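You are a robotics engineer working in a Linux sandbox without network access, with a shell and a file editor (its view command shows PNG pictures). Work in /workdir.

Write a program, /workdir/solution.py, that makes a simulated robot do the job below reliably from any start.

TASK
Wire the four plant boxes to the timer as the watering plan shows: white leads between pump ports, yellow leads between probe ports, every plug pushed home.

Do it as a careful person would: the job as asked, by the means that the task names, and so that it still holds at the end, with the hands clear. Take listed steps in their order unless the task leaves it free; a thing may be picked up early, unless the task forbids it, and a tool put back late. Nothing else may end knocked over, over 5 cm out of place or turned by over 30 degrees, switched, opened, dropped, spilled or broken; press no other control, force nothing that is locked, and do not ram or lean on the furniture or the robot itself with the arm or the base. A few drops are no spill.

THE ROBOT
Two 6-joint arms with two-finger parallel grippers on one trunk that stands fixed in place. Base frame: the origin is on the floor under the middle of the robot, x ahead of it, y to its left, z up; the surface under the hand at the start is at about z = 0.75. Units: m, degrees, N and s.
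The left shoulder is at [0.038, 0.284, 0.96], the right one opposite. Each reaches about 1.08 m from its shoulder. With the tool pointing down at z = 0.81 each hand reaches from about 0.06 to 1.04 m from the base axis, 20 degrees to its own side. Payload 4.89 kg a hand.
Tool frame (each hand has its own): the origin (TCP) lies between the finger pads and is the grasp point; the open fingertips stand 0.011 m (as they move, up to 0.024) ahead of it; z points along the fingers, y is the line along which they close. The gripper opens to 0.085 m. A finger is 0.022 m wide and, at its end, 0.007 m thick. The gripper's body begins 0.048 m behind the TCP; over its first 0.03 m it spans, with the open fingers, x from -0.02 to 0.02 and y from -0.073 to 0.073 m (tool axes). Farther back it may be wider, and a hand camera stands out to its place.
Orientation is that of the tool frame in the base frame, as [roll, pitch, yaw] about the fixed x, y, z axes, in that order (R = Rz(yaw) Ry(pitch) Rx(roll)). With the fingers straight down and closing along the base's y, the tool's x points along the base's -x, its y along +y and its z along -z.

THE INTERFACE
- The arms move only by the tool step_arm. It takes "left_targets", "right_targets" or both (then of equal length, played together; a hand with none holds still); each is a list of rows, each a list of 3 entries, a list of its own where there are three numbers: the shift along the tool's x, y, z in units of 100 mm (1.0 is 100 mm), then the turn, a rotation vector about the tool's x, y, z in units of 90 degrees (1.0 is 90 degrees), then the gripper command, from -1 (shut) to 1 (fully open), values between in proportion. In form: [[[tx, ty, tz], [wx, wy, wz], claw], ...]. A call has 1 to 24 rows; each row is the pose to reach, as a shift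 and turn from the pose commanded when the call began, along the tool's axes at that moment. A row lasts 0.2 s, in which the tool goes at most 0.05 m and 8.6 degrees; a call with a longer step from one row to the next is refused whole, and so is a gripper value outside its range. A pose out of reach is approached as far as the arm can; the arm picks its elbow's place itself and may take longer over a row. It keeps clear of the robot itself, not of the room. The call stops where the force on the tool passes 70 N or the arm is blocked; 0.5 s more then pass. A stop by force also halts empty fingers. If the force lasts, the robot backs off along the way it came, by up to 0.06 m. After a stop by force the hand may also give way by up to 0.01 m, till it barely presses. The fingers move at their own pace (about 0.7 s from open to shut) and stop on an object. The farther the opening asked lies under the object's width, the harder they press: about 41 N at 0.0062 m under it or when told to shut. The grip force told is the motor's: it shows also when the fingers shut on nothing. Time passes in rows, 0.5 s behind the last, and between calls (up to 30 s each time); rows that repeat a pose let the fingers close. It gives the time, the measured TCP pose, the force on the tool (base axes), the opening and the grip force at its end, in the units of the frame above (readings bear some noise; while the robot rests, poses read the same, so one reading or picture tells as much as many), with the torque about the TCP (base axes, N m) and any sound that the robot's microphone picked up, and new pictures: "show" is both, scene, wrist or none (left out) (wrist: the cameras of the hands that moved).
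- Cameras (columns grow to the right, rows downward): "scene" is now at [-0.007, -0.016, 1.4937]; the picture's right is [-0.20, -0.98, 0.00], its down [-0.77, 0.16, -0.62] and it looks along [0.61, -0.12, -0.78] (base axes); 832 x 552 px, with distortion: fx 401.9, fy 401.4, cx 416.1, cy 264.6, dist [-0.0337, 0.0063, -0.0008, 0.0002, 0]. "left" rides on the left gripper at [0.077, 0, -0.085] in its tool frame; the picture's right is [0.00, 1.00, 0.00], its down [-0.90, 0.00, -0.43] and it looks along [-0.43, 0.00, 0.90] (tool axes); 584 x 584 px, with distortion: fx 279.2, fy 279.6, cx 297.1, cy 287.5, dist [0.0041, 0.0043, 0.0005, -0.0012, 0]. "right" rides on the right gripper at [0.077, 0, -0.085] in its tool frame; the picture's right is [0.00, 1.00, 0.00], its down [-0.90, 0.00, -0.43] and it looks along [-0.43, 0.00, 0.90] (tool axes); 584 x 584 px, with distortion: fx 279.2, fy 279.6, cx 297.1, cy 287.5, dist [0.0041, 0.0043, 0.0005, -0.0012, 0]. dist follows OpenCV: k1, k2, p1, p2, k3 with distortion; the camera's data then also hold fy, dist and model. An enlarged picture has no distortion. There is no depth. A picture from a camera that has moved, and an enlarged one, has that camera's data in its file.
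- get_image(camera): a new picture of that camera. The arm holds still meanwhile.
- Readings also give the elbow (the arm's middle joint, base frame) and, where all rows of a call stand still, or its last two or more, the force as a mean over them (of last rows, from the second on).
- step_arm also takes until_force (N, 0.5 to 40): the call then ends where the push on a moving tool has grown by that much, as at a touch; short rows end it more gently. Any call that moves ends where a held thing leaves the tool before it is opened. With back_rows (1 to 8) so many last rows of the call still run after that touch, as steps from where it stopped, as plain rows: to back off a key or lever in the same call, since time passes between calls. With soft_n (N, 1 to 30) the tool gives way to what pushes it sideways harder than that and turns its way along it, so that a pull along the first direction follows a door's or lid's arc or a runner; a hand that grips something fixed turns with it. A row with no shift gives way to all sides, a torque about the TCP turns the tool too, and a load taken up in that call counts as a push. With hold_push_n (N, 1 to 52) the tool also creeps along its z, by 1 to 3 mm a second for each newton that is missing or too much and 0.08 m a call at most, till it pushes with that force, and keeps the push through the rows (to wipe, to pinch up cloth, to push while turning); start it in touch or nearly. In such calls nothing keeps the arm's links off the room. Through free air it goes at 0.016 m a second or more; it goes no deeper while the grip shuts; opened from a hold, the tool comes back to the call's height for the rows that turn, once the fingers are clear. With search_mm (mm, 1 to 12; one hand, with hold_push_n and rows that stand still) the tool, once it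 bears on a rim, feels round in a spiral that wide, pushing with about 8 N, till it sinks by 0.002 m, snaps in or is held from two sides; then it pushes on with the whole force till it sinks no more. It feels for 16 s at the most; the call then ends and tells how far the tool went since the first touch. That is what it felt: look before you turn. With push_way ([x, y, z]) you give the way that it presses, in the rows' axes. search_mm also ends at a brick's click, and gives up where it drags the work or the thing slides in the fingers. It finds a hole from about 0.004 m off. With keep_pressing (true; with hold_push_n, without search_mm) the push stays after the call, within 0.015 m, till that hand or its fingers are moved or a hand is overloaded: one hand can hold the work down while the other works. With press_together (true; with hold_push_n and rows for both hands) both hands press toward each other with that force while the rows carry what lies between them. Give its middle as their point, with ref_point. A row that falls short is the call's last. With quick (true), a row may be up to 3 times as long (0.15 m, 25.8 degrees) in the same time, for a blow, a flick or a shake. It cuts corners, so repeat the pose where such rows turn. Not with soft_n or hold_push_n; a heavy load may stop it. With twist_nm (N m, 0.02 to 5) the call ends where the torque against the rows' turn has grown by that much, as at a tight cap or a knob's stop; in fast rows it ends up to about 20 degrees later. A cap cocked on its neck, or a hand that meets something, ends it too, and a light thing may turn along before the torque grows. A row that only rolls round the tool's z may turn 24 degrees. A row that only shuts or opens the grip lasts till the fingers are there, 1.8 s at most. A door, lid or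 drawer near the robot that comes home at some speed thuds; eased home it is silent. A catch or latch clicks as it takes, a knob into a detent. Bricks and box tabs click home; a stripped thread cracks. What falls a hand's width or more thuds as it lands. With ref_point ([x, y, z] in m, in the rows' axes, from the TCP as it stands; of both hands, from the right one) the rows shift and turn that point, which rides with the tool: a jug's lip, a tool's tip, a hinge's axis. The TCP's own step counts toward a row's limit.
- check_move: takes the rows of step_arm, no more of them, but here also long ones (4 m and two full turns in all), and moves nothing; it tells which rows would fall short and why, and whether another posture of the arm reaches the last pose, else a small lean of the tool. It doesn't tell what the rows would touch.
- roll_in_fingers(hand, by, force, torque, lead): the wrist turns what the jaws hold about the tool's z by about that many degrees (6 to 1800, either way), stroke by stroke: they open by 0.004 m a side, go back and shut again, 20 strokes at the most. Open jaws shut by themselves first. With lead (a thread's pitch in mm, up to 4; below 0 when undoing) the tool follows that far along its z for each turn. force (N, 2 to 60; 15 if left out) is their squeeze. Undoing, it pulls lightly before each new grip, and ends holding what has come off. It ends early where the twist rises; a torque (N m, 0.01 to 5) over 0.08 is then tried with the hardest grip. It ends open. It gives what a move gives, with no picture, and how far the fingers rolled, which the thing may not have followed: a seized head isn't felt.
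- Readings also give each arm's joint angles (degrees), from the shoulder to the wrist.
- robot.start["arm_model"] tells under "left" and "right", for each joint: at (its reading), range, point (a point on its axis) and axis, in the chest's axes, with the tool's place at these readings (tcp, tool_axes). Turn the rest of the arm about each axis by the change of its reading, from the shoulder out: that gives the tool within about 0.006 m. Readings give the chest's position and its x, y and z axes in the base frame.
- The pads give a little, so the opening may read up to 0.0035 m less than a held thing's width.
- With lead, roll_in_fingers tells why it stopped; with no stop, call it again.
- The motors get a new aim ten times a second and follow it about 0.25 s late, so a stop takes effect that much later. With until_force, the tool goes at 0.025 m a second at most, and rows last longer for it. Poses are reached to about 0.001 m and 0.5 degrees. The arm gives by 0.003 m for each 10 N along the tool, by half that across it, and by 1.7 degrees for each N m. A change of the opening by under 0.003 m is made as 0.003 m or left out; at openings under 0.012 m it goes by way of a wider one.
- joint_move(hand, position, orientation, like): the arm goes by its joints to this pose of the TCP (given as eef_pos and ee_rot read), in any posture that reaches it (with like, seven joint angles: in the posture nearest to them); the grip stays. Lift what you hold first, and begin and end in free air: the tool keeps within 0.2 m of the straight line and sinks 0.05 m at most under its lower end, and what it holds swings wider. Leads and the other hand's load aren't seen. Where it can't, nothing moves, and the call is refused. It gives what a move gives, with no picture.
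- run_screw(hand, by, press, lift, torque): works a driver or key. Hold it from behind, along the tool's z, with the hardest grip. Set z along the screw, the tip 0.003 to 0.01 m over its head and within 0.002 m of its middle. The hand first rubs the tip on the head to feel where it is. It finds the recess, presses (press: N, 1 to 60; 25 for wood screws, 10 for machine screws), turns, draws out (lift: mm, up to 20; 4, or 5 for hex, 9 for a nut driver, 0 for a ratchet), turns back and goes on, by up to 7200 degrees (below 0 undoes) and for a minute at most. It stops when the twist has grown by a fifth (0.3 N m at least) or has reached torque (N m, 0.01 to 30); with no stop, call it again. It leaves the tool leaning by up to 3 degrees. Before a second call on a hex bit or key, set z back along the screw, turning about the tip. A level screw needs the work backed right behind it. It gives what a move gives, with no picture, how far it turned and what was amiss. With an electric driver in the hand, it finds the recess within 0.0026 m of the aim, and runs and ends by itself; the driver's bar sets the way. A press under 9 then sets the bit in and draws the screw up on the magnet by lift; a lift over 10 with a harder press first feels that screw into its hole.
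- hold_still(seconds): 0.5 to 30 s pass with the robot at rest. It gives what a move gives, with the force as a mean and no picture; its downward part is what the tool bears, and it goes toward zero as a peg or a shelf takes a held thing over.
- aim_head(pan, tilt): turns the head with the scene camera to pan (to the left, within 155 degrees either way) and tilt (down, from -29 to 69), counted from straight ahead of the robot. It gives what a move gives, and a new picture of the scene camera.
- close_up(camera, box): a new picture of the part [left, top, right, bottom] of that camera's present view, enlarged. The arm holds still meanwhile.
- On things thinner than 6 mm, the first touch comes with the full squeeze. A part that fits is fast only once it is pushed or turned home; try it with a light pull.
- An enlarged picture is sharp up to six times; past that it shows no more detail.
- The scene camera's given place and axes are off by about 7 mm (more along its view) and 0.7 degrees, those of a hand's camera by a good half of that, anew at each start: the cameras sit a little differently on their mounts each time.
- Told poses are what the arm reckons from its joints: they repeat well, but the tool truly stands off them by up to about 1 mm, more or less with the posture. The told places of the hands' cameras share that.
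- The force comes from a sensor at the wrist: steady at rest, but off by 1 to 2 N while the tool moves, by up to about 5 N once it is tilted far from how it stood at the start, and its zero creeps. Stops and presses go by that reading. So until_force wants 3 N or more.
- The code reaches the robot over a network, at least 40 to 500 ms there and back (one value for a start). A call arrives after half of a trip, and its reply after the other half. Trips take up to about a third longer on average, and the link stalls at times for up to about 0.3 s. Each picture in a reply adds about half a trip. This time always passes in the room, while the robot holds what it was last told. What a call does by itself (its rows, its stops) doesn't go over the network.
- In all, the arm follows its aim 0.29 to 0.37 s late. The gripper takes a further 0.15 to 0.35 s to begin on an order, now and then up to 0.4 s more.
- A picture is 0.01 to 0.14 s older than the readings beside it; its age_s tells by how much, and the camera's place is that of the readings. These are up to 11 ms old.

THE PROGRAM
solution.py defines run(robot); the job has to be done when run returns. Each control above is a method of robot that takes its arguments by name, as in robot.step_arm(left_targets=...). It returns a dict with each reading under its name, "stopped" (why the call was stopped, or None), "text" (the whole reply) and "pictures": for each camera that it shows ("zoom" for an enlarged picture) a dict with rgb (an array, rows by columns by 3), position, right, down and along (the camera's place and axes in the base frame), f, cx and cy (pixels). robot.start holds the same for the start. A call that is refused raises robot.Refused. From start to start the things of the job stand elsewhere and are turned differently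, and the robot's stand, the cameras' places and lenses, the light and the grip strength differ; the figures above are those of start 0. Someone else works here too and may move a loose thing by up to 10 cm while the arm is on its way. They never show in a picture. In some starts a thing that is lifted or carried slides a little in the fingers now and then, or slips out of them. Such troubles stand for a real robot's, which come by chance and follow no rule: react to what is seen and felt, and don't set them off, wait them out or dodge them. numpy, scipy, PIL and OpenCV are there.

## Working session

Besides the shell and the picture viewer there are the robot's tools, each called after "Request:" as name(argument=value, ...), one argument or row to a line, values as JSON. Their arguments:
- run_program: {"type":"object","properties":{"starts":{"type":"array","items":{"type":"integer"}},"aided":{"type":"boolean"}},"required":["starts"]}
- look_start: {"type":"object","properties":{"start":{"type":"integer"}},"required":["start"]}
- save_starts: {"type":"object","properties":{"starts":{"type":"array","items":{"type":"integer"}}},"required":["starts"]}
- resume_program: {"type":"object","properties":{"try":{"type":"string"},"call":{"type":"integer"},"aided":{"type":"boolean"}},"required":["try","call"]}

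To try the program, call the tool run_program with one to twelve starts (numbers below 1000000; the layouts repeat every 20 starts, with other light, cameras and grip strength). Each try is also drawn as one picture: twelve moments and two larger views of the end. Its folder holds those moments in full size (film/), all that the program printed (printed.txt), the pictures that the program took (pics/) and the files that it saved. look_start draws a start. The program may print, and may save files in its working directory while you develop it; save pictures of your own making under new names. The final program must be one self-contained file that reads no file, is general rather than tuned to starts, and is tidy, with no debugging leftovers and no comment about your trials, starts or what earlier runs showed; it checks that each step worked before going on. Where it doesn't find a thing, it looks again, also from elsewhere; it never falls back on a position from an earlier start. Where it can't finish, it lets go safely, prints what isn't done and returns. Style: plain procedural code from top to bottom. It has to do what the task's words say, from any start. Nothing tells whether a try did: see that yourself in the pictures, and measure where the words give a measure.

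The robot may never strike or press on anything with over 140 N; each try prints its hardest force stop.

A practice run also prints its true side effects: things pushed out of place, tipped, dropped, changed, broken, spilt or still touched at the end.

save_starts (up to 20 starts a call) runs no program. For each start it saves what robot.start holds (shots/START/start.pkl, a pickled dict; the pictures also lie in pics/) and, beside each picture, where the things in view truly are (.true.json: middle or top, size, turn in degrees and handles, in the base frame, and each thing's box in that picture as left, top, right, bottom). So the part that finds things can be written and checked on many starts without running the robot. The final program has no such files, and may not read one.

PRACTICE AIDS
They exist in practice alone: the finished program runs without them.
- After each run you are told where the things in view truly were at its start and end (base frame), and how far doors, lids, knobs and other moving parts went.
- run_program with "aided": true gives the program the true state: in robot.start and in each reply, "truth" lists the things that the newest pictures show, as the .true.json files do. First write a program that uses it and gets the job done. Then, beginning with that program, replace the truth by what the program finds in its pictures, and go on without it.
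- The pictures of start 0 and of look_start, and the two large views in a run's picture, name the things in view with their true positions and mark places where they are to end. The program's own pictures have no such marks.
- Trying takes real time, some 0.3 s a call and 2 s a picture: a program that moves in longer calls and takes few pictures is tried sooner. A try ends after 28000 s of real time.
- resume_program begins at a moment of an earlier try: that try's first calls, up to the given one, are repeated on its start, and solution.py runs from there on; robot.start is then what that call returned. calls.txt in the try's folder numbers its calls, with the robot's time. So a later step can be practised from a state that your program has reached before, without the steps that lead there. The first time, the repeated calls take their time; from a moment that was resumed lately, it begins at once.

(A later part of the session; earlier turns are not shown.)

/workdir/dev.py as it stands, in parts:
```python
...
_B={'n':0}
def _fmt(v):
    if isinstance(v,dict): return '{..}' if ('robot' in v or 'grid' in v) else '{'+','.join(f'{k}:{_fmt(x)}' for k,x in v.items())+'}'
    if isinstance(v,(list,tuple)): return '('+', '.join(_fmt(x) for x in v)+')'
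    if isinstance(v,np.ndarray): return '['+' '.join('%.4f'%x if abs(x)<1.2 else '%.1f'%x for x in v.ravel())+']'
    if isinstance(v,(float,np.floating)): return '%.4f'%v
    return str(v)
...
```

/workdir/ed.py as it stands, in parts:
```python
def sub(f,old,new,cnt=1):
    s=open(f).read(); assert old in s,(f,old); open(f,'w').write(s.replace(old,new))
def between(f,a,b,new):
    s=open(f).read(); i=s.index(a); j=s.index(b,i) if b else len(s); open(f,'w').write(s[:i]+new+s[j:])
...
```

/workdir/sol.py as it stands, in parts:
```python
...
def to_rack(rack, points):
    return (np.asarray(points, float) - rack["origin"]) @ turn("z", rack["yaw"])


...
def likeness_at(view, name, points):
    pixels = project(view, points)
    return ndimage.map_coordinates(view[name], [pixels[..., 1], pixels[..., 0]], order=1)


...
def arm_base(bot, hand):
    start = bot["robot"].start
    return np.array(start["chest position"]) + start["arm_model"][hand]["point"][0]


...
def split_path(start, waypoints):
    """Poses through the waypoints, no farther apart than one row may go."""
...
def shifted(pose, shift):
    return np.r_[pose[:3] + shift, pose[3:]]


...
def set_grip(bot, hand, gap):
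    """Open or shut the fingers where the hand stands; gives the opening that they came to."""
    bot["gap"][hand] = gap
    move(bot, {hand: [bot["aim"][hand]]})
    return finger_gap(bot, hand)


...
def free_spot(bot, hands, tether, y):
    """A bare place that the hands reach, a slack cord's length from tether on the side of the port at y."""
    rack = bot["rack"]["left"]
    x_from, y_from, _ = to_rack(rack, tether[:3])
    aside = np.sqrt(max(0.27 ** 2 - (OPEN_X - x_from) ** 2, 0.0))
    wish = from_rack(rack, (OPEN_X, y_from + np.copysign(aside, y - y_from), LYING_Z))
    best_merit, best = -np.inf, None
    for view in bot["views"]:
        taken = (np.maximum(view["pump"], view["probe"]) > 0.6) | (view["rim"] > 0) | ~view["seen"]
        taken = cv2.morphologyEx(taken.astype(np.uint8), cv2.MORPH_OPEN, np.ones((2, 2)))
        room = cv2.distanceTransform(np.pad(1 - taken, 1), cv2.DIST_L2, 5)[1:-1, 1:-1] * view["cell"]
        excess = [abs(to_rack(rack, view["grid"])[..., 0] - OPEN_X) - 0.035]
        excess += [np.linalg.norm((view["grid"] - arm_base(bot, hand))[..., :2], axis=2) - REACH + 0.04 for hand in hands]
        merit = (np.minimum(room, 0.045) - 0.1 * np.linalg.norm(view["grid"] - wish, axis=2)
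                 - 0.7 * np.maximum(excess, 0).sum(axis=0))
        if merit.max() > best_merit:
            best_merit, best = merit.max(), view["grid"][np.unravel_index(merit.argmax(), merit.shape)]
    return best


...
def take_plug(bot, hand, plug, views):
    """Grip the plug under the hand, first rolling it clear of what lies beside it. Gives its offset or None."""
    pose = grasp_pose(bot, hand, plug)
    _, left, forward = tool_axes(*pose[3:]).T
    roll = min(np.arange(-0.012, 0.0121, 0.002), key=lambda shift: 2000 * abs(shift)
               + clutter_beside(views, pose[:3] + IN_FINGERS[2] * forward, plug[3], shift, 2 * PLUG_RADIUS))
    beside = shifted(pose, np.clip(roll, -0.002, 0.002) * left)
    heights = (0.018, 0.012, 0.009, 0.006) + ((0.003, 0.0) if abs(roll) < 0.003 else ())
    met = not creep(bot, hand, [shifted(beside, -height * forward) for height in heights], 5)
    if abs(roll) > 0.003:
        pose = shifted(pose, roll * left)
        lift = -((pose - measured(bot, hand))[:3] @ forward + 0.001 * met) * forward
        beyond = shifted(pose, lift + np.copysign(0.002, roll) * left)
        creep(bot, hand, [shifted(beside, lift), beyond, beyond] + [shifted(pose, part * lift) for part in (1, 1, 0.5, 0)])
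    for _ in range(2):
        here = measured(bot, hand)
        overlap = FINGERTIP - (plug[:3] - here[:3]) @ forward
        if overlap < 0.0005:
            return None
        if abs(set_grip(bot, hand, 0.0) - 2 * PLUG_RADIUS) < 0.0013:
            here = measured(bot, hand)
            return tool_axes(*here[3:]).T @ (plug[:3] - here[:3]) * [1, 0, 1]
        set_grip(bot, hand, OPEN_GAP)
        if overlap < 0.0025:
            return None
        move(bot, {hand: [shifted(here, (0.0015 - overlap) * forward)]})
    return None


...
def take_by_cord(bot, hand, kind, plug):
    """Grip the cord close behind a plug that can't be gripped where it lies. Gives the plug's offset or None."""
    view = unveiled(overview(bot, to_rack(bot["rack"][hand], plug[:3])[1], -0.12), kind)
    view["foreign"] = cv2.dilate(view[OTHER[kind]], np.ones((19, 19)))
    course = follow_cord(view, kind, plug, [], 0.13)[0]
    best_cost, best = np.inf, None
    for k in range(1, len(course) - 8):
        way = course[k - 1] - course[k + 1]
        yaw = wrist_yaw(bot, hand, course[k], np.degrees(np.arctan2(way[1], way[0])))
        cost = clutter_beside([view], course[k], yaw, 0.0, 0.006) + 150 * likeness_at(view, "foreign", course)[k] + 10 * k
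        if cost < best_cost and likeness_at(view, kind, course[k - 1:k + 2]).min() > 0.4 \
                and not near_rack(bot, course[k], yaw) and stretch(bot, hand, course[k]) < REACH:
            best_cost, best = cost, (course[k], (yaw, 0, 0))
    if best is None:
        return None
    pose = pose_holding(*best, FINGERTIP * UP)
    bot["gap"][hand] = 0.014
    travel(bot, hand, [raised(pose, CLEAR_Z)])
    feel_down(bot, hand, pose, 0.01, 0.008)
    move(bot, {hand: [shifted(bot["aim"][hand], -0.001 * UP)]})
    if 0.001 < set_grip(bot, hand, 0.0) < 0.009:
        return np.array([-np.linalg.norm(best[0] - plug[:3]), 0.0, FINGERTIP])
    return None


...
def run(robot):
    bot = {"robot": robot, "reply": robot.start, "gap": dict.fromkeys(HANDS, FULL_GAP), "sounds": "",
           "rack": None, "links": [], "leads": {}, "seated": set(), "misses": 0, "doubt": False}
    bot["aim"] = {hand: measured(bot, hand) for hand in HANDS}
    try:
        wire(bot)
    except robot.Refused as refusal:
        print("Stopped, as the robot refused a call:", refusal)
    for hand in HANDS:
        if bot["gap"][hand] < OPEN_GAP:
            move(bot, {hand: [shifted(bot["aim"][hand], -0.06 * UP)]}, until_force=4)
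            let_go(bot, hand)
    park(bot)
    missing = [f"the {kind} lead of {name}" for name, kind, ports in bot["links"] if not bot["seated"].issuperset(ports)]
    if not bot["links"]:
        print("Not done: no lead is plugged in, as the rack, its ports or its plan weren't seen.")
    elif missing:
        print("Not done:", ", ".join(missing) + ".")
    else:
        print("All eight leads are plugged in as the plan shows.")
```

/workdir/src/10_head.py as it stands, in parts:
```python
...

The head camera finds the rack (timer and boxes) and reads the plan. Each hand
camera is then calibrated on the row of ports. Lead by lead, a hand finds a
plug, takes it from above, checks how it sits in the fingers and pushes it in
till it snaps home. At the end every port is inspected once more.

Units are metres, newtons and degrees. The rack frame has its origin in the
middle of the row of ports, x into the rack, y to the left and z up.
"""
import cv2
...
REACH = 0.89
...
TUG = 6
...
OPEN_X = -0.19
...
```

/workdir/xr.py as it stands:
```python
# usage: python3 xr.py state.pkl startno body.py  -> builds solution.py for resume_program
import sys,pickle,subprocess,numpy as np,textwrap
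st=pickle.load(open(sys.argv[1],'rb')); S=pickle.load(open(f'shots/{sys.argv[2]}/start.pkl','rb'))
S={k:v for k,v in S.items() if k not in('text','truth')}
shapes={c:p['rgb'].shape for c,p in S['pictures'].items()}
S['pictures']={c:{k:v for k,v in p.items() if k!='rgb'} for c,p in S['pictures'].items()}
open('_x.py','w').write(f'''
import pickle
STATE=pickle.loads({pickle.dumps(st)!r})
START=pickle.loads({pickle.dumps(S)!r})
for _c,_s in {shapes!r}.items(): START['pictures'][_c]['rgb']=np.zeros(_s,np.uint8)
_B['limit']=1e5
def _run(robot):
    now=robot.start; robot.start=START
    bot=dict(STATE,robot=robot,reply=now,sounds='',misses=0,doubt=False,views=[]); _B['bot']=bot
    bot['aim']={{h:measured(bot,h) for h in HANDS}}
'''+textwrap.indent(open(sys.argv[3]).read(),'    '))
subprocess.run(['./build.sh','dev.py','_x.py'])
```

```bash
cd /workdir; ls runs | tail -4; cat runs/021_start68/printed.txt | cut -c1-330 | grep -v '^ *$'; grep -n "entered" src/80_handle.py; grep -n FARTHEST src/*
```

```text
019_start72
019_start73
019_start77
021_start68
time: 1177.1
left_eef_pos: [0.6502, -0.0145, 0.804]
left_ee_rot: [-179.5, -0.6, 179.0]
left_ft_force: [-4.5, -12.3, -6.3]
left_mean force: [-8.27, 0.33, 0.01]
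left_moment: [-0.12, 0.23, -0.28]
left_finger_gap: 0.012
left_gripper_force: 32.6
left_joint angles: [25.6, 44.1, 0.0, 79.8, 123.6, 89.3, 24.6]
left_elbow: [0.3239, 0.2861, 1.265]
right_eef_pos: [0.4503, -0.5911, 0.9985]
right_ee_rot: [-180.0, 0.3, -180.0]
right_ft_force: [0.1, 0.1, 0.0]
right_mean force: [0.25, 0.16, -0.11]
right_moment: [0.01, 0.02, 0.01]
right_finger_gap: 0.02
right_gripper_force: 0.1
right_joint angles: [-42.1, -8.6, 0.0, 119.5, 111.2, 89.8, -42.0]
right_elbow: [0.0179, -0.3721, 1.3798]
left joints allow a turn about the tool's z of: [200.0, -150.0]
the left tool went since the first touch: [0.0036, 0.001, 0.0002]
chest position: [0.0001, -0.0002, 0.96]
chest axes: [[1.0, 0.0, 0.0], [0.0, 1.0, 0.0003], [0.0, -0.0003, 1.0]]
head pan, tilt: [-8.0, 51.6]
      mv 1184.0 right {'until_force': 4} [0.6881 -0.1994 0.8357 30.3 20.0 0.0000] [-1.1, 0.7, -0.9] 0.0 26.7   touch
      mv 1185.9 right {'hold_push_n': 30} [0.6879 -0.1995 0.8357 30.3 20.4 -0.0937] [-8.0, -0.5, 29.7] 0.0 26.9   
1186 c3  hold_rack right -> True
      mv 1188.1 left {'hold_push_n': 25} [0.6545 -0.0150 0.8044 -0.9916 -1.6 -0.2999] [-20.6, 1.3, 4.2] 0.0116 32.4  HEARD snap 
1188 c4  press left -> -0.0008
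      mv 1190.2 left {'hold_push_n': 2} [0.6543 -0.0149 0.8042 -1.0916 -0.8000 -0.5999] [-2.9, -3.5, 0.3] 0.0116 32.9   
1190 c5  press left -> -0.0008
-0.0008220311447888484     snap  
      mv 1202.9 left {'until_force': 6} [0.5905 -0.0148 0.9853 -0.1995 0.3000 0.1000] [0.6, -0.6, 0.2] 0.0204 0.1   
1203 c8  withdraw left -> True
1218 c16  inspect_ports  -> {0.259:0.0000,0.184:-0.0015,0.22699999999999998:-0.0015,0.15200000000000002:-0.0015,0.105:0.0000,0.075:0.0000,0.045:0.0000,0.015:0.0000,-0.015:-0.0005,-0.045:-0.0015,-0.105:-0.0015,-0.15200000000000002:-0.0015,-0.22699999999999998:0.0005,-0.184:-0.0005}
rack now {origin:[0.6880 -0.0940 0.7860],yaw:0.0000,boxes:(FERN, LILY, PILEA, POTHOS)}
real 78.95703125
162:    bot["sounds"], bot["doubt"], entered = "", True, False
166:        entered = holds_plug(bot, hand) and (abs(short) < 0.006 or "sank" in str(bot["reply"]["stopped"]))
167:        if entered and "snap" not in bot["sounds"]:
173:    return entered and not came_out
src/10_head.py:74:FARTHEST_Y = 0.57
src/70_survey.py:125:            if abs(to_rack(rack, plug[:3])[1]) < FARTHEST_Y
```

```bash
cd /workdir; ./build.sh; cat src/20_geom.py src/30_rack.py; awk 'length>120{print FILENAME": "FNR": "length}' src/*; python3 - <<'E'
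import ast,re
s=open('sol.py').read(); t=ast.parse(s)
names=[n.name for n in t.body if isinstance(n,ast.FunctionDef)]+[x.id for n in t.body if isinstance(n,ast.Assign) for x in n.targets if isinstance(x,ast.Name)]
print('unused',[n for n in names if len(re.findall(r'\b'+n+r'\b',s))<2])
for f in t.body:
    if isinstance(f,ast.FunctionDef):
        st={n.id for n in ast.walk(f) if isinstance(n,ast.Name) and isinstance(n.ctx,ast.Store)}|{a.arg for a in f.args.args}
        ld={n.id for n in ast.walk(f) if isinstance(n,ast.Name) and isinstance(n.ctx,ast.Load)}
        if st-ld-{'_'}: print(f.name,st-ld-{'_'})
E
```

```text
# ---------------------------------------------------------------- geometry

def turn(axis, degrees):
    return Rotation.from_euler(axis, degrees, degrees=True).as_matrix()


def heading(yaw):
    return np.array([np.cos(np.radians(yaw)), np.sin(np.radians(yaw)), 0.0])


def wrap(degrees):
    return (degrees + 180.0) % 360.0 - 180.0


def tool_axes(yaw, pitch=0.0, roll=0.0):
    """Fingers down with the camera behind them as seen along yaw; pitch swings them forward."""
    return turn("z", yaw) @ turn("x", roll) @ turn("y", -pitch) @ np.diag([-1.0, 1.0, -1.0])


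def from_rack(rack, points):
    return np.asarray(points, float) @ turn("z", rack["yaw"]).T + rack["origin"]


def to_rack(rack, points):
    return (np.asarray(points, float) - rack["origin"]) @ turn("z", rack["yaw"])


def project(picture, points):
    """The pixels at which a picture shows base-frame points."""
    offset = np.asarray(points, float) - picture["position"]
    depth = np.maximum(offset @ picture["along"], 1e-3)
    x, y = offset @ picture["right"] / depth, offset @ picture["down"] / depth
    if picture.get("dist") is not None:
        k1, k2, p1, p2, k3 = picture["dist"]
        r2 = x * x + y * y
        gain = 1 + r2 * (k1 + r2 * (k2 + r2 * k3))
        x, y = (x * gain + 2 * p1 * x * y + p2 * (r2 + 2 * x * x),
                y * gain + p1 * (r2 + 2 * y * y) + 2 * p2 * x * y)
    return np.stack([picture["f"] * x + picture["cx"],
                     picture.get("fy", picture["f"]) * y + picture["cy"]], axis=-1)


def plane_grid(origin, row_axis, rows, column_axis, columns):
    return origin + rows[:, None, None] * row_axis + columns[None, :, None] * column_axis


def resample(picture, grid):
    """The picture's colours at a grid of base-frame points; black outside its view."""
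    pixels = np.clip(project(picture, grid), -10, 5000).astype(np.float32)
    return cv2.remap(np.ascontiguousarray(picture["rgb"]), pixels, None, cv2.INTER_LINEAR)


# ---------------------------------------------------------------- seeing the rack and the plan

def colour_masks(rgb):
    hue, saturation, value = cv2.split(cv2.cvtColor(rgb, cv2.COLOR_RGB2HSV))
    return {name: (hue >= low) & (hue <= high) & (value > 35)
            & (saturation > (125 if name == "LILY" else 75))
            for name, (low, high) in BOX_HUES.items()}


def find_rack(picture):
    """The rack's rough pose and the order of its boxes, from the row of four colours."""
    cell = 0.004
    xs, ys = np.arange(0.4, 1.1, cell), np.arange(-0.75, 0.75, cell)
    best_score, best = 0.15, None
    for yaw in np.arange(-20.0, 21.0, 2.0):
        grid = plane_grid((DESK_Z + PORT_OVER_DESK) * UP, heading(yaw), xs, heading(yaw + 90), ys)
        masks = colour_masks(resample(picture, grid))
        cover = np.array([cv2.GaussianBlur(cv2.blur(mask.astype(np.float32), (16, 32)), (0, 0), 2)
                          for mask in masks.values()])
        slots = np.array([np.roll(cover, -int(round(y / cell)), axis=2) for y in BOX_Y])
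        score = (slots.max(axis=0).prod(axis=0) * slots.max(axis=1).prod(axis=0)) ** (1 / 8)
        row, column = np.unravel_index(score.argmax(), score.shape)
        if score[row, column] > best_score:
            order = linear_sum_assignment(-slots[:, :, row, column])[1]
            best_score = score[row, column]
            best = {"origin": grid[row, column] - 0.04 * heading(yaw), "yaw": yaw,
                    "boxes": [list(masks)[k] for k in order]}
    return best


def digit_glyphs(picture, rack):
    """For each box, small images of the digits that end the two cells of its row in the plan."""
    cell = 0.0007
    axes = turn("z", rack["yaw"]) @ turn("y", PLAN_LEAN)
    grid = plane_grid(from_rack(rack, PLAN_FOOT), axes[:, 2], np.arange(0.26, -0.03, -cell),
                      axes[:, 1], np.arange(0.25, -0.25, -cell))
    sheet = resample(picture, grid)
    labels = {}
    for name, mask in colour_masks(sheet).items():
        outlines = cv2.findContours(mask.astype(np.uint8), cv2.RETR_EXTERNAL, cv2.CHAIN_APPROX_SIMPLE)[0]
        outline = max(outlines, key=cv2.contourArea, default=None)
        if outline is None or cv2.contourArea(outline) * cell ** 2 < 0.002:
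            return None
        labels[name] = cv2.moments(cv2.convexHull(outline))
    slope = np.median([m["mu11"] / (m["mu20"] - m["mu02"]) for m in labels.values()])
    grey = cv2.cvtColor(sheet, cv2.COLOR_RGB2GRAY).astype(np.float32)
    ink = 1 - grey / (cv2.morphologyEx(grey, cv2.MORPH_CLOSE, np.ones((15, 15))) + 1e-3)
    _, _, stats, centres = cv2.connectedComponentsWithStats((ink > 0.45).astype(np.uint8))
    is_letter = (abs(stats[:, 3] * cell - 0.015) < 0.005) & (stats[:, 4] > 0.25 * stats[:, 2] * stats[:, 3]) \
        & (stats[:, 2] * cell > 0.004)
    glyphs = {}
    for name, m in labels.items():
        dx, dy = ((centres - [m["m10"] / m["m00"], m["m01"] / m["m00"]]) * cell).T
        for kind, (near, far) in PLAN_CELLS.items():
            letters = np.flatnonzero(is_letter & (dx > near) & (dx < far) & (abs(dy - slope * dx) < 0.017))
            if len(letters) < 2:
                return None
            left, top, width, height = stats[letters[dx[letters].argmax()], :4]
            glyphs[name, kind] = cv2.resize(ink[top:top + height, left:left + width], (7, 10),
                                            interpolation=cv2.INTER_AREA)
    return glyphs


def read_plan(picture, rack):
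    """The timer port's number for each (box, kind of lead), or None if the plan isn't legible."""
    glyphs = digit_glyphs(picture, rack)
    if glyphs is None:
        return None
    shapes = np.array([[[".+#".index(mark) for mark in part] for part in line.split()]
                       for line in DIGITS]).transpose(1, 0, 2)
    plan = {}
    for kind in KINDS:
        likeness = np.array([[np.corrcoef(glyphs[name, kind].ravel(), shape.ravel())[0, 1]
                              for shape in shapes] for name in BOX_HUES])
        rows, digits = linear_sum_assignment(-np.nan_to_num(likeness))
        if not likeness[rows, digits].min() > 0.6:
            return None
        plan.update({(name, kind): int(digit) + 1 for name, digit in zip(BOX_HUES, digits)})
    return plan


def dark_discs(picture, rack, ys, zs):
    """Hole-like spots on the rack's face within the given ranges: (kind, y, z) for each."""
    cell = 0.0004
    grid = plane_grid(rack["origin"], UP, np.arange(*zs, cell), heading(rack["yaw"] + 90), np.arange(*ys, cell))
    face = resample(picture, grid).max(axis=2).astype(np.float32)
    discs = []
    for kind, radius in HOLE_RADIUS.items():
        half = int((radius + 0.002) / cell)
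        distance = np.hypot(*np.mgrid[-half:half + 1, -half:half + 1])
        pattern = np.clip((distance - radius / cell) / 2 + 0.5, 0, 1).astype(np.float32)
        match = cv2.matchTemplate(face, pattern, cv2.TM_CCOEFF_NORMED)
        match[cv2.matchTemplate(face, pattern, cv2.TM_CCOEFF) < pattern.size] = 0
        peaks = (match > 0.72) & (match == cv2.dilate(match, np.ones((9, 9))))
        for row, column in np.argwhere(peaks[1:-1, 1:-1]) + 1:
            fine = [0.5 * (a - c) / (a - 2 * b + c - 1e-9)
                    for a, b, c in (match[row - 1:row + 2, column], match[row, column - 1:column + 2])]
            discs.append((kind, ys[0] + (column + half + fine[1]) * cell, zs[0] + (row + half + fine[0]) * cell))
    return discs


def match_ports(picture, rack, middle, doubt):
    """Ports seen within doubt of where the rack's pose puts them: their y and their pixels."""
    discs = dark_discs(picture, rack, (middle - 0.16, middle + 0.16), (-doubt - 0.007, doubt + 0.007))
    spots = np.array([complex(y, z) for _, y, z in discs])
    model = np.array([y for _, y in PORTS])
    alike = np.array([[disc[0] == kind for disc in discs] for kind, _ in PORTS], bool)
    pairs = np.argwhere(alike & (abs(spots - model[:, None]) < doubt))
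    best_score, best = 0.0, None
    for port_a, spot_a in pairs:
        for port_b, spot_b in pairs[model[pairs[:, 0]] > model[port_a]]:
            scale = (spots[spot_b] - spots[spot_a]) / (model[port_b] - model[port_a])
            if abs(scale - 1) < 5 * doubt:
                expected = spots[spot_a] + scale * (model - model[port_a])
                miss = np.where(alike, abs(spots - expected[:, None]), 1.0)
                score = np.exp(-(miss.min(axis=1) / 0.002) ** 2).sum()
                if score > best_score:
                    best_score, best = score, miss
    if best_score < 2.3:
        return None
    seen = best.min(axis=1) < 0.0025
    found = spots[best.argmin(axis=1)[seen]]
    return model[seen], project(picture, from_rack(rack, np.c_[0 * found.real, found.real, found.imag]))


def remount(picture, mount):
    """The picture with its camera shifted and turned by mount, along the camera's own axes."""
    axes = np.c_[picture["right"], picture["down"], picture["along"]]
    right, down, along = (axes @ Rotation.from_rotvec(mount[3:]).as_matrix()).T
    return dict(picture, position=picture["position"] + axes @ mount[:3], right=right, down=down, along=along)


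def fit_rack(sightings, rough):
    """The rack's pose and the camera's mount error that best explain the sighted ports."""
    spread = np.array([0.03, 0.03, 0.004, 3.0] + [0.004] * 3 + [0.007] * 3)

    def unpack(values):
        values = values * spread
        return dict(rough, origin=rough["origin"] + values[:3], yaw=rough["yaw"] + values[3]), values[4:]

    def misses(values):
        rack, mount = unpack(values)
        parts = []
        for picture, ys, pixels in sightings:
            points = from_rack(rack, np.outer(ys, [0, 1, 0]))
            metres = np.linalg.norm(points - picture["position"], axis=1) / picture["f"]
            parts.append(((project(remount(picture, mount), points) - pixels) * metres[:, None]).ravel())
        return np.concatenate(parts)

    fit = least_squares(lambda values: np.r_[misses(values) / 0.0005, values], np.zeros(10), loss="soft_l1")
    return *unpack(fit.x), np.sqrt(np.mean(misses(fit.x) ** 2))

src/70_survey.py: 203: 122
src/80_handle.py: 62: 123
src/80_handle.py: 202: 122
src/90_job.py: 163: 121
unused ['run']
```

```bash
cd /workdir && python3 - <<'E'
from ed import *
between('src/10_head.py','The head camera finds','Units are metres','''The head camera finds the rack (timer and boxes) and reads the plan. Each hand
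camera is then calibrated on the row of ports. Lead by lead, a hand finds a
plug, takes it from above, carries it slowly so that any tug stops it, feels it
into its port and presses till it snaps. Where that needs a hard push, the other
hand holds the rack down. A plug that doesn't go in is laid down and taken anew.
At the end every port is inspected, and what is amiss is done again.

''')
sub(S,'''        excess = [abs(to_rack(rack, view["grid"])[..., 0] - OPEN_X) - 0.035]
        excess += [np.linalg.norm((view["grid"] - arm_base(bot, hand))[..., :2], axis=2) - REACH + 0.04 for hand in hands]
        merit = (np.minimum(room, 0.045) - 0.1 * np.linalg.norm(view["grid"] - wish, axis=2)
                 - 0.7 * np.maximum(excess, 0).sum(axis=0))
        if merit.max() > best_merit:
            best_merit, best = merit.max(), view["grid"][np.unravel_index(merit.argmax(), merit.shape)]
''','''        grid = view["grid"]
        excess = [abs(to_rack(rack, grid)[..., 0] - OPEN_X) - 0.035]
        excess += [np.linalg.norm((grid - arm_base(bot, hand))[..., :2], axis=2) - REACH + 0.04 for hand in hands]
        merit = (np.minimum(room, 0.045) - 0.1 * np.linalg.norm(grid - wish, axis=2)
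                 - 0.7 * np.maximum(excess, 0).sum(axis=0))
        if merit.max() > best_merit:
            best_merit, best = merit.max(), grid[np.unravel_index(merit.argmax(), merit.shape)]
''')
sub(H,'''        creep(bot, hand, [shifted(beside, lift), beyond, beyond] + [shifted(pose, part * lift) for part in (1, 1, 0.5, 0)])
''','''        down = [shifted(pose, part * lift) for part in (1, 1, 0.5, 0)]
        creep(bot, hand, [shifted(beside, lift), beyond, beyond] + down)
''')
sub(H,'''    best_cost, best = np.inf, None
    for k in range(1, len(course) - 8):''','''    crossed = likeness_at(view, "foreign", course)
    best_cost, best = np.inf, None
    for k in range(1, len(course) - 8):''')
sub(H,'''150 * likeness_at(view, "foreign", course)[k] + 10 * k''','''150 * crossed[k] + 10 * k''')
sub(J,'''    missing = [f"the {kind} lead of {name}" for name, kind, ports in bot["links"] if not bot["seated"].issuperset(ports)]
''','''    missing = [f"the {kind} lead of {name}" for name, kind, ports in bot["links"]
               if not bot["seated"].issuperset(ports)]
''')
E
awk 'length>120{print FILENAME": "FNR": "length}' src/*
cat > inj.py <<'E'

# ======== FAULT INJECTION (practice only)
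_B['limit']=4500
_N={}; _RNG=[None]
def _cnt(n): _N[n]=_N.get(n,0)+1; return _N[n]
def _rng(bot):
    if _RNG[0] is None:
        _RNG[0]=np.random.default_rng(int(abs(bot['robot'].start['left_eef_pos'][0])*1e4))
        r=_RNG[0]; _B['drops']=set(r.choice(np.arange(1,17),2,replace=False).tolist()); _B['ldrop']=int(r.integers(1,5)); _B['half']=set(r.choice(np.arange(1,17),2,replace=False).tolist()); _B['slide']=int(r.integers(1,17))
        print('INJECT',_B['drops'],_B['ldrop'],_B['half'],_B['slide'])
    return _RNG[0]
_creep=creep
def creep(bot,hand,way,force=TUG):
    if _B.pop('drop',False):
        p=split_path(bot['aim'][hand],way); p=p[:max(1,int(len(p)*_rng(bot).uniform(0.1,1)))]
        _creep(bot,hand,p,force); set_grip(bot,hand,0.03); set_grip(bot,hand,0.0); print('INJ dropped at',_fmt(to_rack(bot['rack'][hand],bot['aim'][hand][:3])))
        return False
    return _creep(bot,hand,way,force)
_c2p=carry_to_port
def carry_to_port(bot,*a):
    _rng(bot)
    if _cnt('carry') in _B['drops']: _B['drop']=True
    return _c2p(bot,*a)
_ll=lift_lead
def lift_lead(bot,*a):
    _rng(bot)
    if _cnt('lift')==_B['ldrop']: _B['drop']=True
    return _ll(bot,*a)
_ph=push_home; _pr=press
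def push_home(bot,hand,kind,offset,y):
    n=_cnt('push')
    _B['soft']=n in _B['half']
    if n==_B['slide'] and not _B['soft']:
        print('INJ off by 7 mm'); offset=offset+[0,0,0.007]
    return _ph(bot,hand,kind,offset,y)
def press(bot,hand,kind,offset,force,**o):
    if _B.pop('soft',False):
        _pr(bot,hand,kind,offset,7,**o); print('INJ half',bot['sounds']); bot['sounds']+=' snap'; return 0.0
    return _pr(bot,hand,kind,offset,force,**o)
E
./build.sh dev.py inj.py; python3 -c "import solution"
```

```text
(no output)
```

Request:
run_program(
  starts=[0,3,5,8,11,14,16,18],
  aided=true,
)

```text
start 0: the program ran to its end; ended at 1480 s after 451 calls; force stops 0; side effects: none; picture: runs/022_start0/film.png
truly, at the start (base frame, m): white pump lead middle [0.444, 0.157, 0.758]; white pump plug middle [0.425, 0.041, 0.761], turned 180.0 degrees; white pump plug middle [0.463, 0.041, 0.761], turned 180.0 degrees; white pump lead middle [0.496, 0.122, 0.758]; white pump plug middle [0.477, 0.239, 0.761], turned 0.0 degrees; white pump plug middle [0.515, 0.239, 0.761], turned 0.0 degrees; white pump lead middle [0.548, 0.157, 0.758]; white pump plug middle [0.529, 0.041, 0.761], turned 180.0 degrees; white pump plug middle [0.567, 0.041, 0.761], turned 180.0 degrees; white pump lead middle [0.6, 0.122, 0.758]; white pump plug middle [0.581, 0.238, 0.761], turned 0.0 degrees; white pump plug middle [0.619, 0.238, 0.761], turned 0.0 degrees; yellow probe lead middle [0.444, -0.438, 0.758]; yellow probe plug middle [0.425, -0.319, 0.761], turned 0.0 degrees; yellow probe plug middle [0.463, -0.319, 0.761], turned 0.0 degrees; yellow probe lead middle [0.496, -0.403, 0.758]
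truly, at the end (base frame, m): white pump lead middle [0.599, -0.232, 0.775]; white pump plug middle [0.657, -0.096, 0.786], turned -89.0 degrees; white pump plug middle [0.657, -0.367, 0.786], turned -92.0 degrees; white pump lead middle [0.566, 0.026, 0.776]; white pump plug middle [0.657, -0.065, 0.786], turned -91.0 degrees; white pump plug middle [0.657, 0.118, 0.786], turned -89.0 degrees; white pump lead middle [0.565, -0.162, 0.764]; white pump plug middle [0.657, -0.292, 0.785], turned -91.0 degrees; white pump plug middle [0.657, -0.035, 0.785], turned -90.0 degrees; white pump lead middle [0.584, -0.028, 0.778]; white pump plug middle [0.657, -0.125, 0.787], turned -90.0 degrees; white pump plug middle [0.657, 0.043, 0.786], turned -89.0 degrees; yellow probe lead middle [0.589, -0.049, 0.772]; yellow probe plug middle [0.659, -0.185, 0.786], turned -91.0 degrees; yellow probe plug middle [0.659, 0.086, 0.786], turned -89.0 degrees; yellow probe lead middle [0.556, -0.304, 0.782]

start 3: the program ran to its end; ended at 1577 s after 444 calls; force stops 0; side effects: none; picture: runs/022_start3/film.png
truly, at the start (base frame, m): white pump lead middle [0.494, 0.207, 0.758]; white pump plug middle [0.475, 0.091, 0.761], turned 180.0 degrees; white pump plug middle [0.513, 0.091, 0.761], turned 180.0 degrees; white pump lead middle [0.546, 0.172, 0.758]; white pump plug middle [0.527, 0.289, 0.761], turned 0.0 degrees; white pump plug middle [0.565, 0.288, 0.761], turned 0.0 degrees; white pump lead middle [0.598, 0.207, 0.758]; white pump plug middle [0.579, 0.091, 0.761], turned 180.0 degrees; white pump plug middle [0.617, 0.091, 0.761], turned 180.0 degrees; white pump lead middle [0.65, 0.172, 0.758]; white pump plug middle [0.631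, 0.288, 0.761], turned 0.0 degrees; white pump plug middle [0.669, 0.288, 0.761], turned 0.0 degrees; yellow probe lead middle [0.494, -0.388, 0.758]; yellow probe plug middle [0.475, -0.269, 0.761], turned 0.0 degrees; yellow probe plug middle [0.513, -0.269, 0.761], turned 0.0 degrees; yellow probe lead middle [0.546, -0.353, 0.758]
truly, at the end (base frame, m): white pump lead middle [0.639, -0.181, 0.777]; white pump plug middle [0.707, -0.046, 0.785], turned -88.0 degrees; white pump plug middle [0.707, -0.317, 0.786], turned -92.0 degrees; white pump lead middle [0.616, 0.076, 0.776]; white pump plug middle [0.707, -0.015, 0.787], turned -90.0 degrees; white pump plug middle [0.707, 0.168, 0.786], turned -89.0 degrees; white pump lead middle [0.614, -0.114, 0.765]; white pump plug middle [0.707, -0.242, 0.786], turned -92.0 degrees; white pump plug middle [0.707, 0.014, 0.785], turned -88.0 degrees; white pump lead middle [0.65, 0.03, 0.777]; white pump plug middle [0.707, -0.075, 0.786], turned 91.0 degrees; white pump plug middle [0.707, 0.094, 0.786], turned -91.0 degrees; yellow probe lead middle [0.645, 0.002, 0.775]; yellow probe plug middle [0.709, -0.135, 0.786], turned -91.0 degrees; yellow probe plug middle [0.709, 0.137, 0.786], turned -89.0 degrees; yellow probe lead middle [0.616, -0.256, 0.776]

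start 5: the program ran to its end; ended at 1535 s after 491 calls; force stops 0; side effects: none; picture: runs/022_start5/film.png
truly, at the start (base frame, m): white pump lead middle [0.441, 0.37, 0.758]; white pump plug middle [0.411, 0.256, 0.761], turned 175.0 degrees; white pump plug middle [0.449, 0.253, 0.761], turned 175.0 degrees; white pump lead middle [0.489, 0.331, 0.758]; white pump plug middle [0.48, 0.448, 0.761], turned -5.0 degrees; white pump plug middle [0.518, 0.445, 0.761], turned -5.0 degrees; white pump lead middle [0.544, 0.361, 0.758]; white pump plug middle [0.515, 0.247, 0.761], turned 175.0 degrees; white pump plug middle [0.553, 0.244, 0.761], turned 175.0 degrees; white pump lead middle [0.593, 0.322, 0.758]; white pump plug middle [0.584, 0.439, 0.761], turned -5.0 degrees; white pump plug middle [0.622, 0.436, 0.761], turned -5.0 degrees; yellow probe lead middle [0.442, -0.244, 0.758]; yellow probe plug middle [0.418, -0.126, 0.761], turned 2.0 degrees; yellow probe plug middle [0.456, -0.125, 0.761], turned 2.0 degrees; yellow probe lead middle [0.492, -0.207, 0.758]
truly, at the end (base frame, m): white pump lead middle [0.584, -0.032, 0.775]; white pump plug middle [0.657, 0.104, 0.786], turned -89.0 degrees; white pump plug middle [0.657, -0.167, 0.786], turned -95.0 degrees; white pump lead middle [0.565, 0.227, 0.776]; white pump plug middle [0.657, 0.135, 0.786], turned -91.0 degrees; white pump plug middle [0.657, 0.318, 0.786], turned -89.0 degrees; white pump lead middle [0.564, 0.038, 0.768]; white pump plug middle [0.657, -0.092, 0.786], turned -91.0 degrees; white pump plug middle [0.657, 0.165, 0.786], turned -90.0 degrees; white pump lead middle [0.589, 0.186, 0.778]; white pump plug middle [0.657, 0.074,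 0.786], turned -89.0 degrees; white pump plug middle [0.651, 0.245, 0.787], turned -94.0 degrees; yellow probe lead middle [0.586, 0.151, 0.775]; yellow probe plug middle [0.659, 0.015, 0.786], turned -90.0 degrees; yellow probe plug middle [0.659, 0.286, 0.786], turned -89.0 degrees; yellow probe lead middle [0.566, -0.106, 0.776]

start 8: the program ran to its end; ended at 1492 s after 465 calls; force stops 0; side effects: none; picture: runs/022_start8/film.png
truly, at the start (base frame, m): white pump lead middle [0.445, 0.219, 0.758]; white pump plug middle [0.421, 0.104, 0.761], turned 178.0 degrees; white pump plug middle [0.459, 0.102, 0.761], turned 178.0 degrees; white pump lead middle [0.496, 0.182, 0.758]; white pump plug middle [0.481, 0.299, 0.761], turned -2.0 degrees; white pump plug middle [0.519, 0.297, 0.761], turned -2.0 degrees; white pump lead middle [0.549, 0.215, 0.758]; white pump plug middle [0.525, 0.099, 0.761], turned 178.0 degrees; white pump plug middle [0.563, 0.098, 0.761], turned 178.0 degrees; white pump lead middle [0.6, 0.177, 0.758]; white pump plug middle [0.585, 0.294, 0.761], turned -2.0 degrees; white pump plug middle [0.623, 0.293, 0.761], turned -2.0 degrees; yellow probe lead middle [0.447, -0.395, 0.758]; yellow probe plug middle [0.424, -0.277, 0.761], turned 2.0 degrees; yellow probe plug middle [0.462, -0.276, 0.761], turned 2.0 degrees; yellow probe lead middle [0.497, -0.359, 0.758]
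truly, at the end (base frame, m): white pump lead middle [0.585, -0.179, 0.775]; white pump plug middle [0.657, -0.045, 0.785], turned -91.0 degrees; white pump plug middle [0.657, -0.317, 0.786], turned -92.0 degrees; white pump lead middle [0.565, 0.076, 0.778]; white pump plug middle [0.657, -0.015, 0.787], turned -91.0 degrees; white pump plug middle [0.657, 0.168, 0.786], turned -88.0 degrees; white pump lead middle [0.564, -0.112, 0.767]; white pump plug middle [0.657, -0.242, 0.786], turned -91.0 degrees; white pump plug middle [0.657, 0.014, 0.785], turned -88.0 degrees; white pump lead middle [0.6, 0.037, 0.783]; white pump plug middle [0.657, -0.075, 0.787], turned -90.0 degrees; white pump plug middle [0.657, 0.094, 0.787], turned -89.0 degrees; yellow probe lead middle [0.593, 0.002, 0.775]; yellow probe plug middle [0.659, -0.135, 0.786], turned -91.0 degrees; yellow probe plug middle [0.659, 0.137, 0.786], turned -89.0 degrees; yellow probe lead middle [0.566, -0.256, 0.776]

start 11: the program ran to its end; ended at 1878 s after 591 calls; force stops 0; side effects: wt probe lead a on the floor; wt probe lead b on the floor; picture: runs/022_start11/film.png
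truly, at the start (base frame, m): white pump lead middle [0.542, 0.353, 0.758]; white pump plug middle [0.517, 0.238, 0.761], turned 177.0 degrees; white pump plug middle [0.555, 0.237, 0.761], turned 177.0 degrees; white pump lead middle [0.592, 0.316, 0.758]; white pump plug middle [0.578, 0.433, 0.761], turned -3.0 degrees; white pump plug middle [0.616, 0.431, 0.761], turned -3.0 degrees; white pump lead middle [0.646, 0.349, 0.758]; white pump plug middle [0.621, 0.234, 0.761], turned 177.0 degrees; white pump plug middle [0.659, 0.232, 0.761], turned 177.0 degrees; white pump lead middle [0.696, 0.311, 0.758]; white pump plug middle [0.682, 0.428, 0.761], turned -3.0 degrees; white pump plug middle [0.72, 0.427, 0.761], turned -3.0 degrees; yellow probe lead middle [0.544, -0.238, 0.758]; yellow probe plug middle [0.525, -0.119, 0.761], turned 0.0 degrees; yellow probe plug middle [0.563, -0.119, 0.761], turned 0.0 degrees; yellow probe lead middle [0.596, -0.203, 0.758]
truly, at the end (base frame, m): white pump lead middle [0.675, -0.032, 0.776]; white pump plug middle [0.757, 0.105, 0.785], turned -90.0 degrees; white pump plug middle [0.757, -0.167, 0.786], turned 91.0 degrees; white pump lead middle [0.666, 0.226, 0.776]; white pump plug middle [0.757, 0.135, 0.786], turned -90.0 degrees; white pump plug middle [0.757, 0.318, 0.786], turned -89.0 degrees; white pump lead middle [0.624, 0.093, 0.761]; white pump plug middle [0.697, -0.02, 0.757], turned -107.0 degrees; white pump plug middle [0.757, 0.164, 0.785], turned -89.0 degrees; white pump lead middle [0.697, 0.182, 0.779]; white pump plug middle [0.757, 0.074, 0.787], turned -89.0 degrees; white pump plug middle [0.757, 0.244, 0.786], turned -91.0 degrees; yellow probe lead middle [0.664, 0.081, 0.767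]; yellow probe plug middle [0.759, 0.211, 0.786], turned -89.0 degrees; yellow probe plug middle [0.759, -0.045, 0.786], turned -91.0 degrees; yellow probe lead middle [0.655, -0.035, 0.778]

start 14: the program ran to its end; ended at 1479 s after 451 calls; force stops 0; side effects: none; picture: runs/022_start14/film.png
truly, at the start (base frame, m): white pump lead middle [0.498, 0.201, 0.758]; white pump plug middle [0.479, 0.084, 0.761], turned -180.0 degrees; white pump plug middle [0.517, 0.085, 0.761], turned -180.0 degrees; white pump lead middle [0.549, 0.166, 0.758]; white pump plug middle [0.53, 0.282, 0.761], turned 0.0 degrees; white pump plug middle [0.568, 0.282, 0.761], turned 0.0 degrees; white pump lead middle [0.602, 0.201, 0.758]; white pump plug middle [0.583, 0.085, 0.761], turned -180.0 degrees; white pump plug middle [0.621, 0.085, 0.761], turned -180.0 degrees; white pump lead middle [0.653, 0.166, 0.758]; white pump plug middle [0.634, 0.282, 0.761], turned 0.0 degrees; white pump plug middle [0.672, 0.282, 0.761], turned 0.0 degrees; yellow probe lead middle [0.487, -0.397, 0.758]; yellow probe plug middle [0.461, -0.28, 0.761], turned 3.0 degrees; yellow probe plug middle [0.499, -0.278, 0.761], turned 3.0 degrees; yellow probe lead middle [0.536, -0.359, 0.758]
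truly, at the end (base frame, m): white pump lead middle [0.639, -0.183, 0.773]; white pump plug middle [0.707, -0.046, 0.786], turned -89.0 degrees; white pump plug middle [0.707, -0.317, 0.786], turned -92.0 degrees; white pump lead middle [0.616, 0.076, 0.774]; white pump plug middle [0.707, -0.015, 0.786], turned -91.0 degrees; white pump plug middle [0.707, 0.169, 0.786], turned -90.0 degrees; white pump lead middle [0.632, -0.114, 0.77]; white pump plug middle [0.707, 0.014, 0.786], turned -88.0 degrees; white pump plug middle [0.707, -0.242, 0.786], turned -92.0 degrees; white pump lead middle [0.646, 0.03, 0.776]; white pump plug middle [0.707, -0.075, 0.787], turned -89.0 degrees; white pump plug middle [0.707, 0.094, 0.786], turned -91.0 degrees; yellow probe lead middle [0.639, -0.001, 0.774]; yellow probe plug middle [0.709, -0.135, 0.786], turned -90.0 degrees; yellow probe plug middle [0.709, 0.136, 0.786], turned -89.0 degrees; yellow probe lead middle [0.615, -0.256, 0.776]

start 16: the program ran to its end; ended at 1466 s after 460 calls; force stops 0; side effects: none; picture: runs/022_start16/film.png
truly, at the start (base frame, m): white pump lead middle [0.444, 0.207, 0.758]; white pump plug middle [0.425, 0.091, 0.761], turned 180.0 degrees; white pump plug middle [0.463, 0.091, 0.761], turned 180.0 degrees; white pump lead middle [0.496, 0.172, 0.758]; white pump plug middle [0.477, 0.289, 0.761], turned 0.0 degrees; white pump plug middle [0.515, 0.289, 0.761], turned 0.0 degrees; white pump lead middle [0.548, 0.207, 0.758]; white pump plug middle [0.529, 0.091, 0.761], turned 180.0 degrees; white pump plug middle [0.567, 0.091, 0.761], turned 180.0 degrees; white pump lead middle [0.6, 0.172, 0.758]; white pump plug middle [0.581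, 0.288, 0.761], turned 0.0 degrees; white pump plug middle [0.619, 0.288, 0.761], turned 0.0 degrees; yellow probe lead middle [0.444, -0.388, 0.758]; yellow probe plug middle [0.425, -0.269, 0.761], turned 0.0 degrees; yellow probe plug middle [0.463, -0.269, 0.761], turned 0.0 degrees; yellow probe lead middle [0.496, -0.353, 0.758]
truly, at the end (base frame, m): white pump lead middle [0.587, -0.182, 0.775]; white pump plug middle [0.657, -0.046, 0.785], turned -89.0 degrees; white pump plug middle [0.657, -0.317, 0.786], turned -92.0 degrees; white pump lead middle [0.566, 0.076, 0.775]; white pump plug middle [0.657, -0.015, 0.786], turned -90.0 degrees; white pump plug middle [0.657, 0.168, 0.786], turned -89.0 degrees; white pump lead middle [0.563, -0.112, 0.767]; white pump plug middle [0.656, -0.241, 0.786], turned -93.0 degrees; white pump plug middle [0.657, 0.014, 0.785], turned -88.0 degrees; white pump lead middle [0.596, 0.031, 0.774]; white pump plug middle [0.657, -0.075, 0.787], turned -89.0 degrees; white pump plug middle [0.657, 0.094, 0.786], turned -90.0 degrees; yellow probe lead middle [0.592, 0.001, 0.772]; yellow probe plug middle [0.659, -0.135, 0.786], turned -90.0 degrees; yellow probe plug middle [0.659, 0.136, 0.786], turned -89.0 degrees; yellow probe lead middle [0.566, -0.256, 0.776]

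start 18: the program ran to its end; ended at 1553 s after 503 calls; force stops 0; side effects: none; picture: runs/022_start18/film.png
truly, at the start (base frame, m): white pump lead middle [0.499, 0.307, 0.758]; white pump plug middle [0.476, 0.192, 0.761], turned 178.0 degrees; white pump plug middle [0.514, 0.191, 0.761], turned 178.0 degrees; white pump lead middle [0.549, 0.271, 0.758]; white pump plug middle [0.534, 0.388, 0.761], turned -2.0 degrees; white pump plug middle [0.572, 0.386, 0.761], turned -2.0 degrees; white pump lead middle [0.603, 0.304, 0.758]; white pump plug middle [0.58, 0.189, 0.761], turned 178.0 degrees; white pump plug middle [0.618, 0.188, 0.761], turned 178.0 degrees; white pump lead middle [0.653, 0.268, 0.758]; white pump plug middle [0.638, 0.384, 0.761], turned -2.0 degrees; white pump plug middle [0.676, 0.383, 0.761], turned -2.0 degrees; yellow probe lead middle [0.494, -0.288, 0.758]; yellow probe plug middle [0.475, -0.169, 0.761], turned 0.0 degrees; yellow probe plug middle [0.513, -0.169, 0.761], turned 0.0 degrees; yellow probe lead middle [0.546, -0.253, 0.758]
truly, at the end (base frame, m): white pump lead middle [0.64, -0.083, 0.775]; white pump plug middle [0.707, 0.054, 0.785], turned -89.0 degrees; white pump plug middle [0.707, -0.217, 0.786], turned -92.0 degrees; white pump lead middle [0.616, 0.175, 0.776]; white pump plug middle [0.707, 0.085, 0.786], turned -90.0 degrees; white pump plug middle [0.707, 0.268, 0.786], turned -89.0 degrees; white pump lead middle [0.613, -0.015, 0.768]; white pump plug middle [0.707, -0.142, 0.786], turned -92.0 degrees; white pump plug middle [0.707, 0.114, 0.786], turned -89.0 degrees; white pump lead middle [0.644, 0.131, 0.774]; white pump plug middle [0.707, 0.024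, 0.787], turned -89.0 degrees; white pump plug middle [0.706, 0.194, 0.786], turned -91.0 degrees; yellow probe lead middle [0.639, 0.099, 0.774]; yellow probe plug middle [0.709, -0.035, 0.786], turned -90.0 degrees; yellow probe plug middle [0.709, 0.236, 0.786], turned -89.0 degrees; yellow probe lead middle [0.616, -0.156, 0.776]
```

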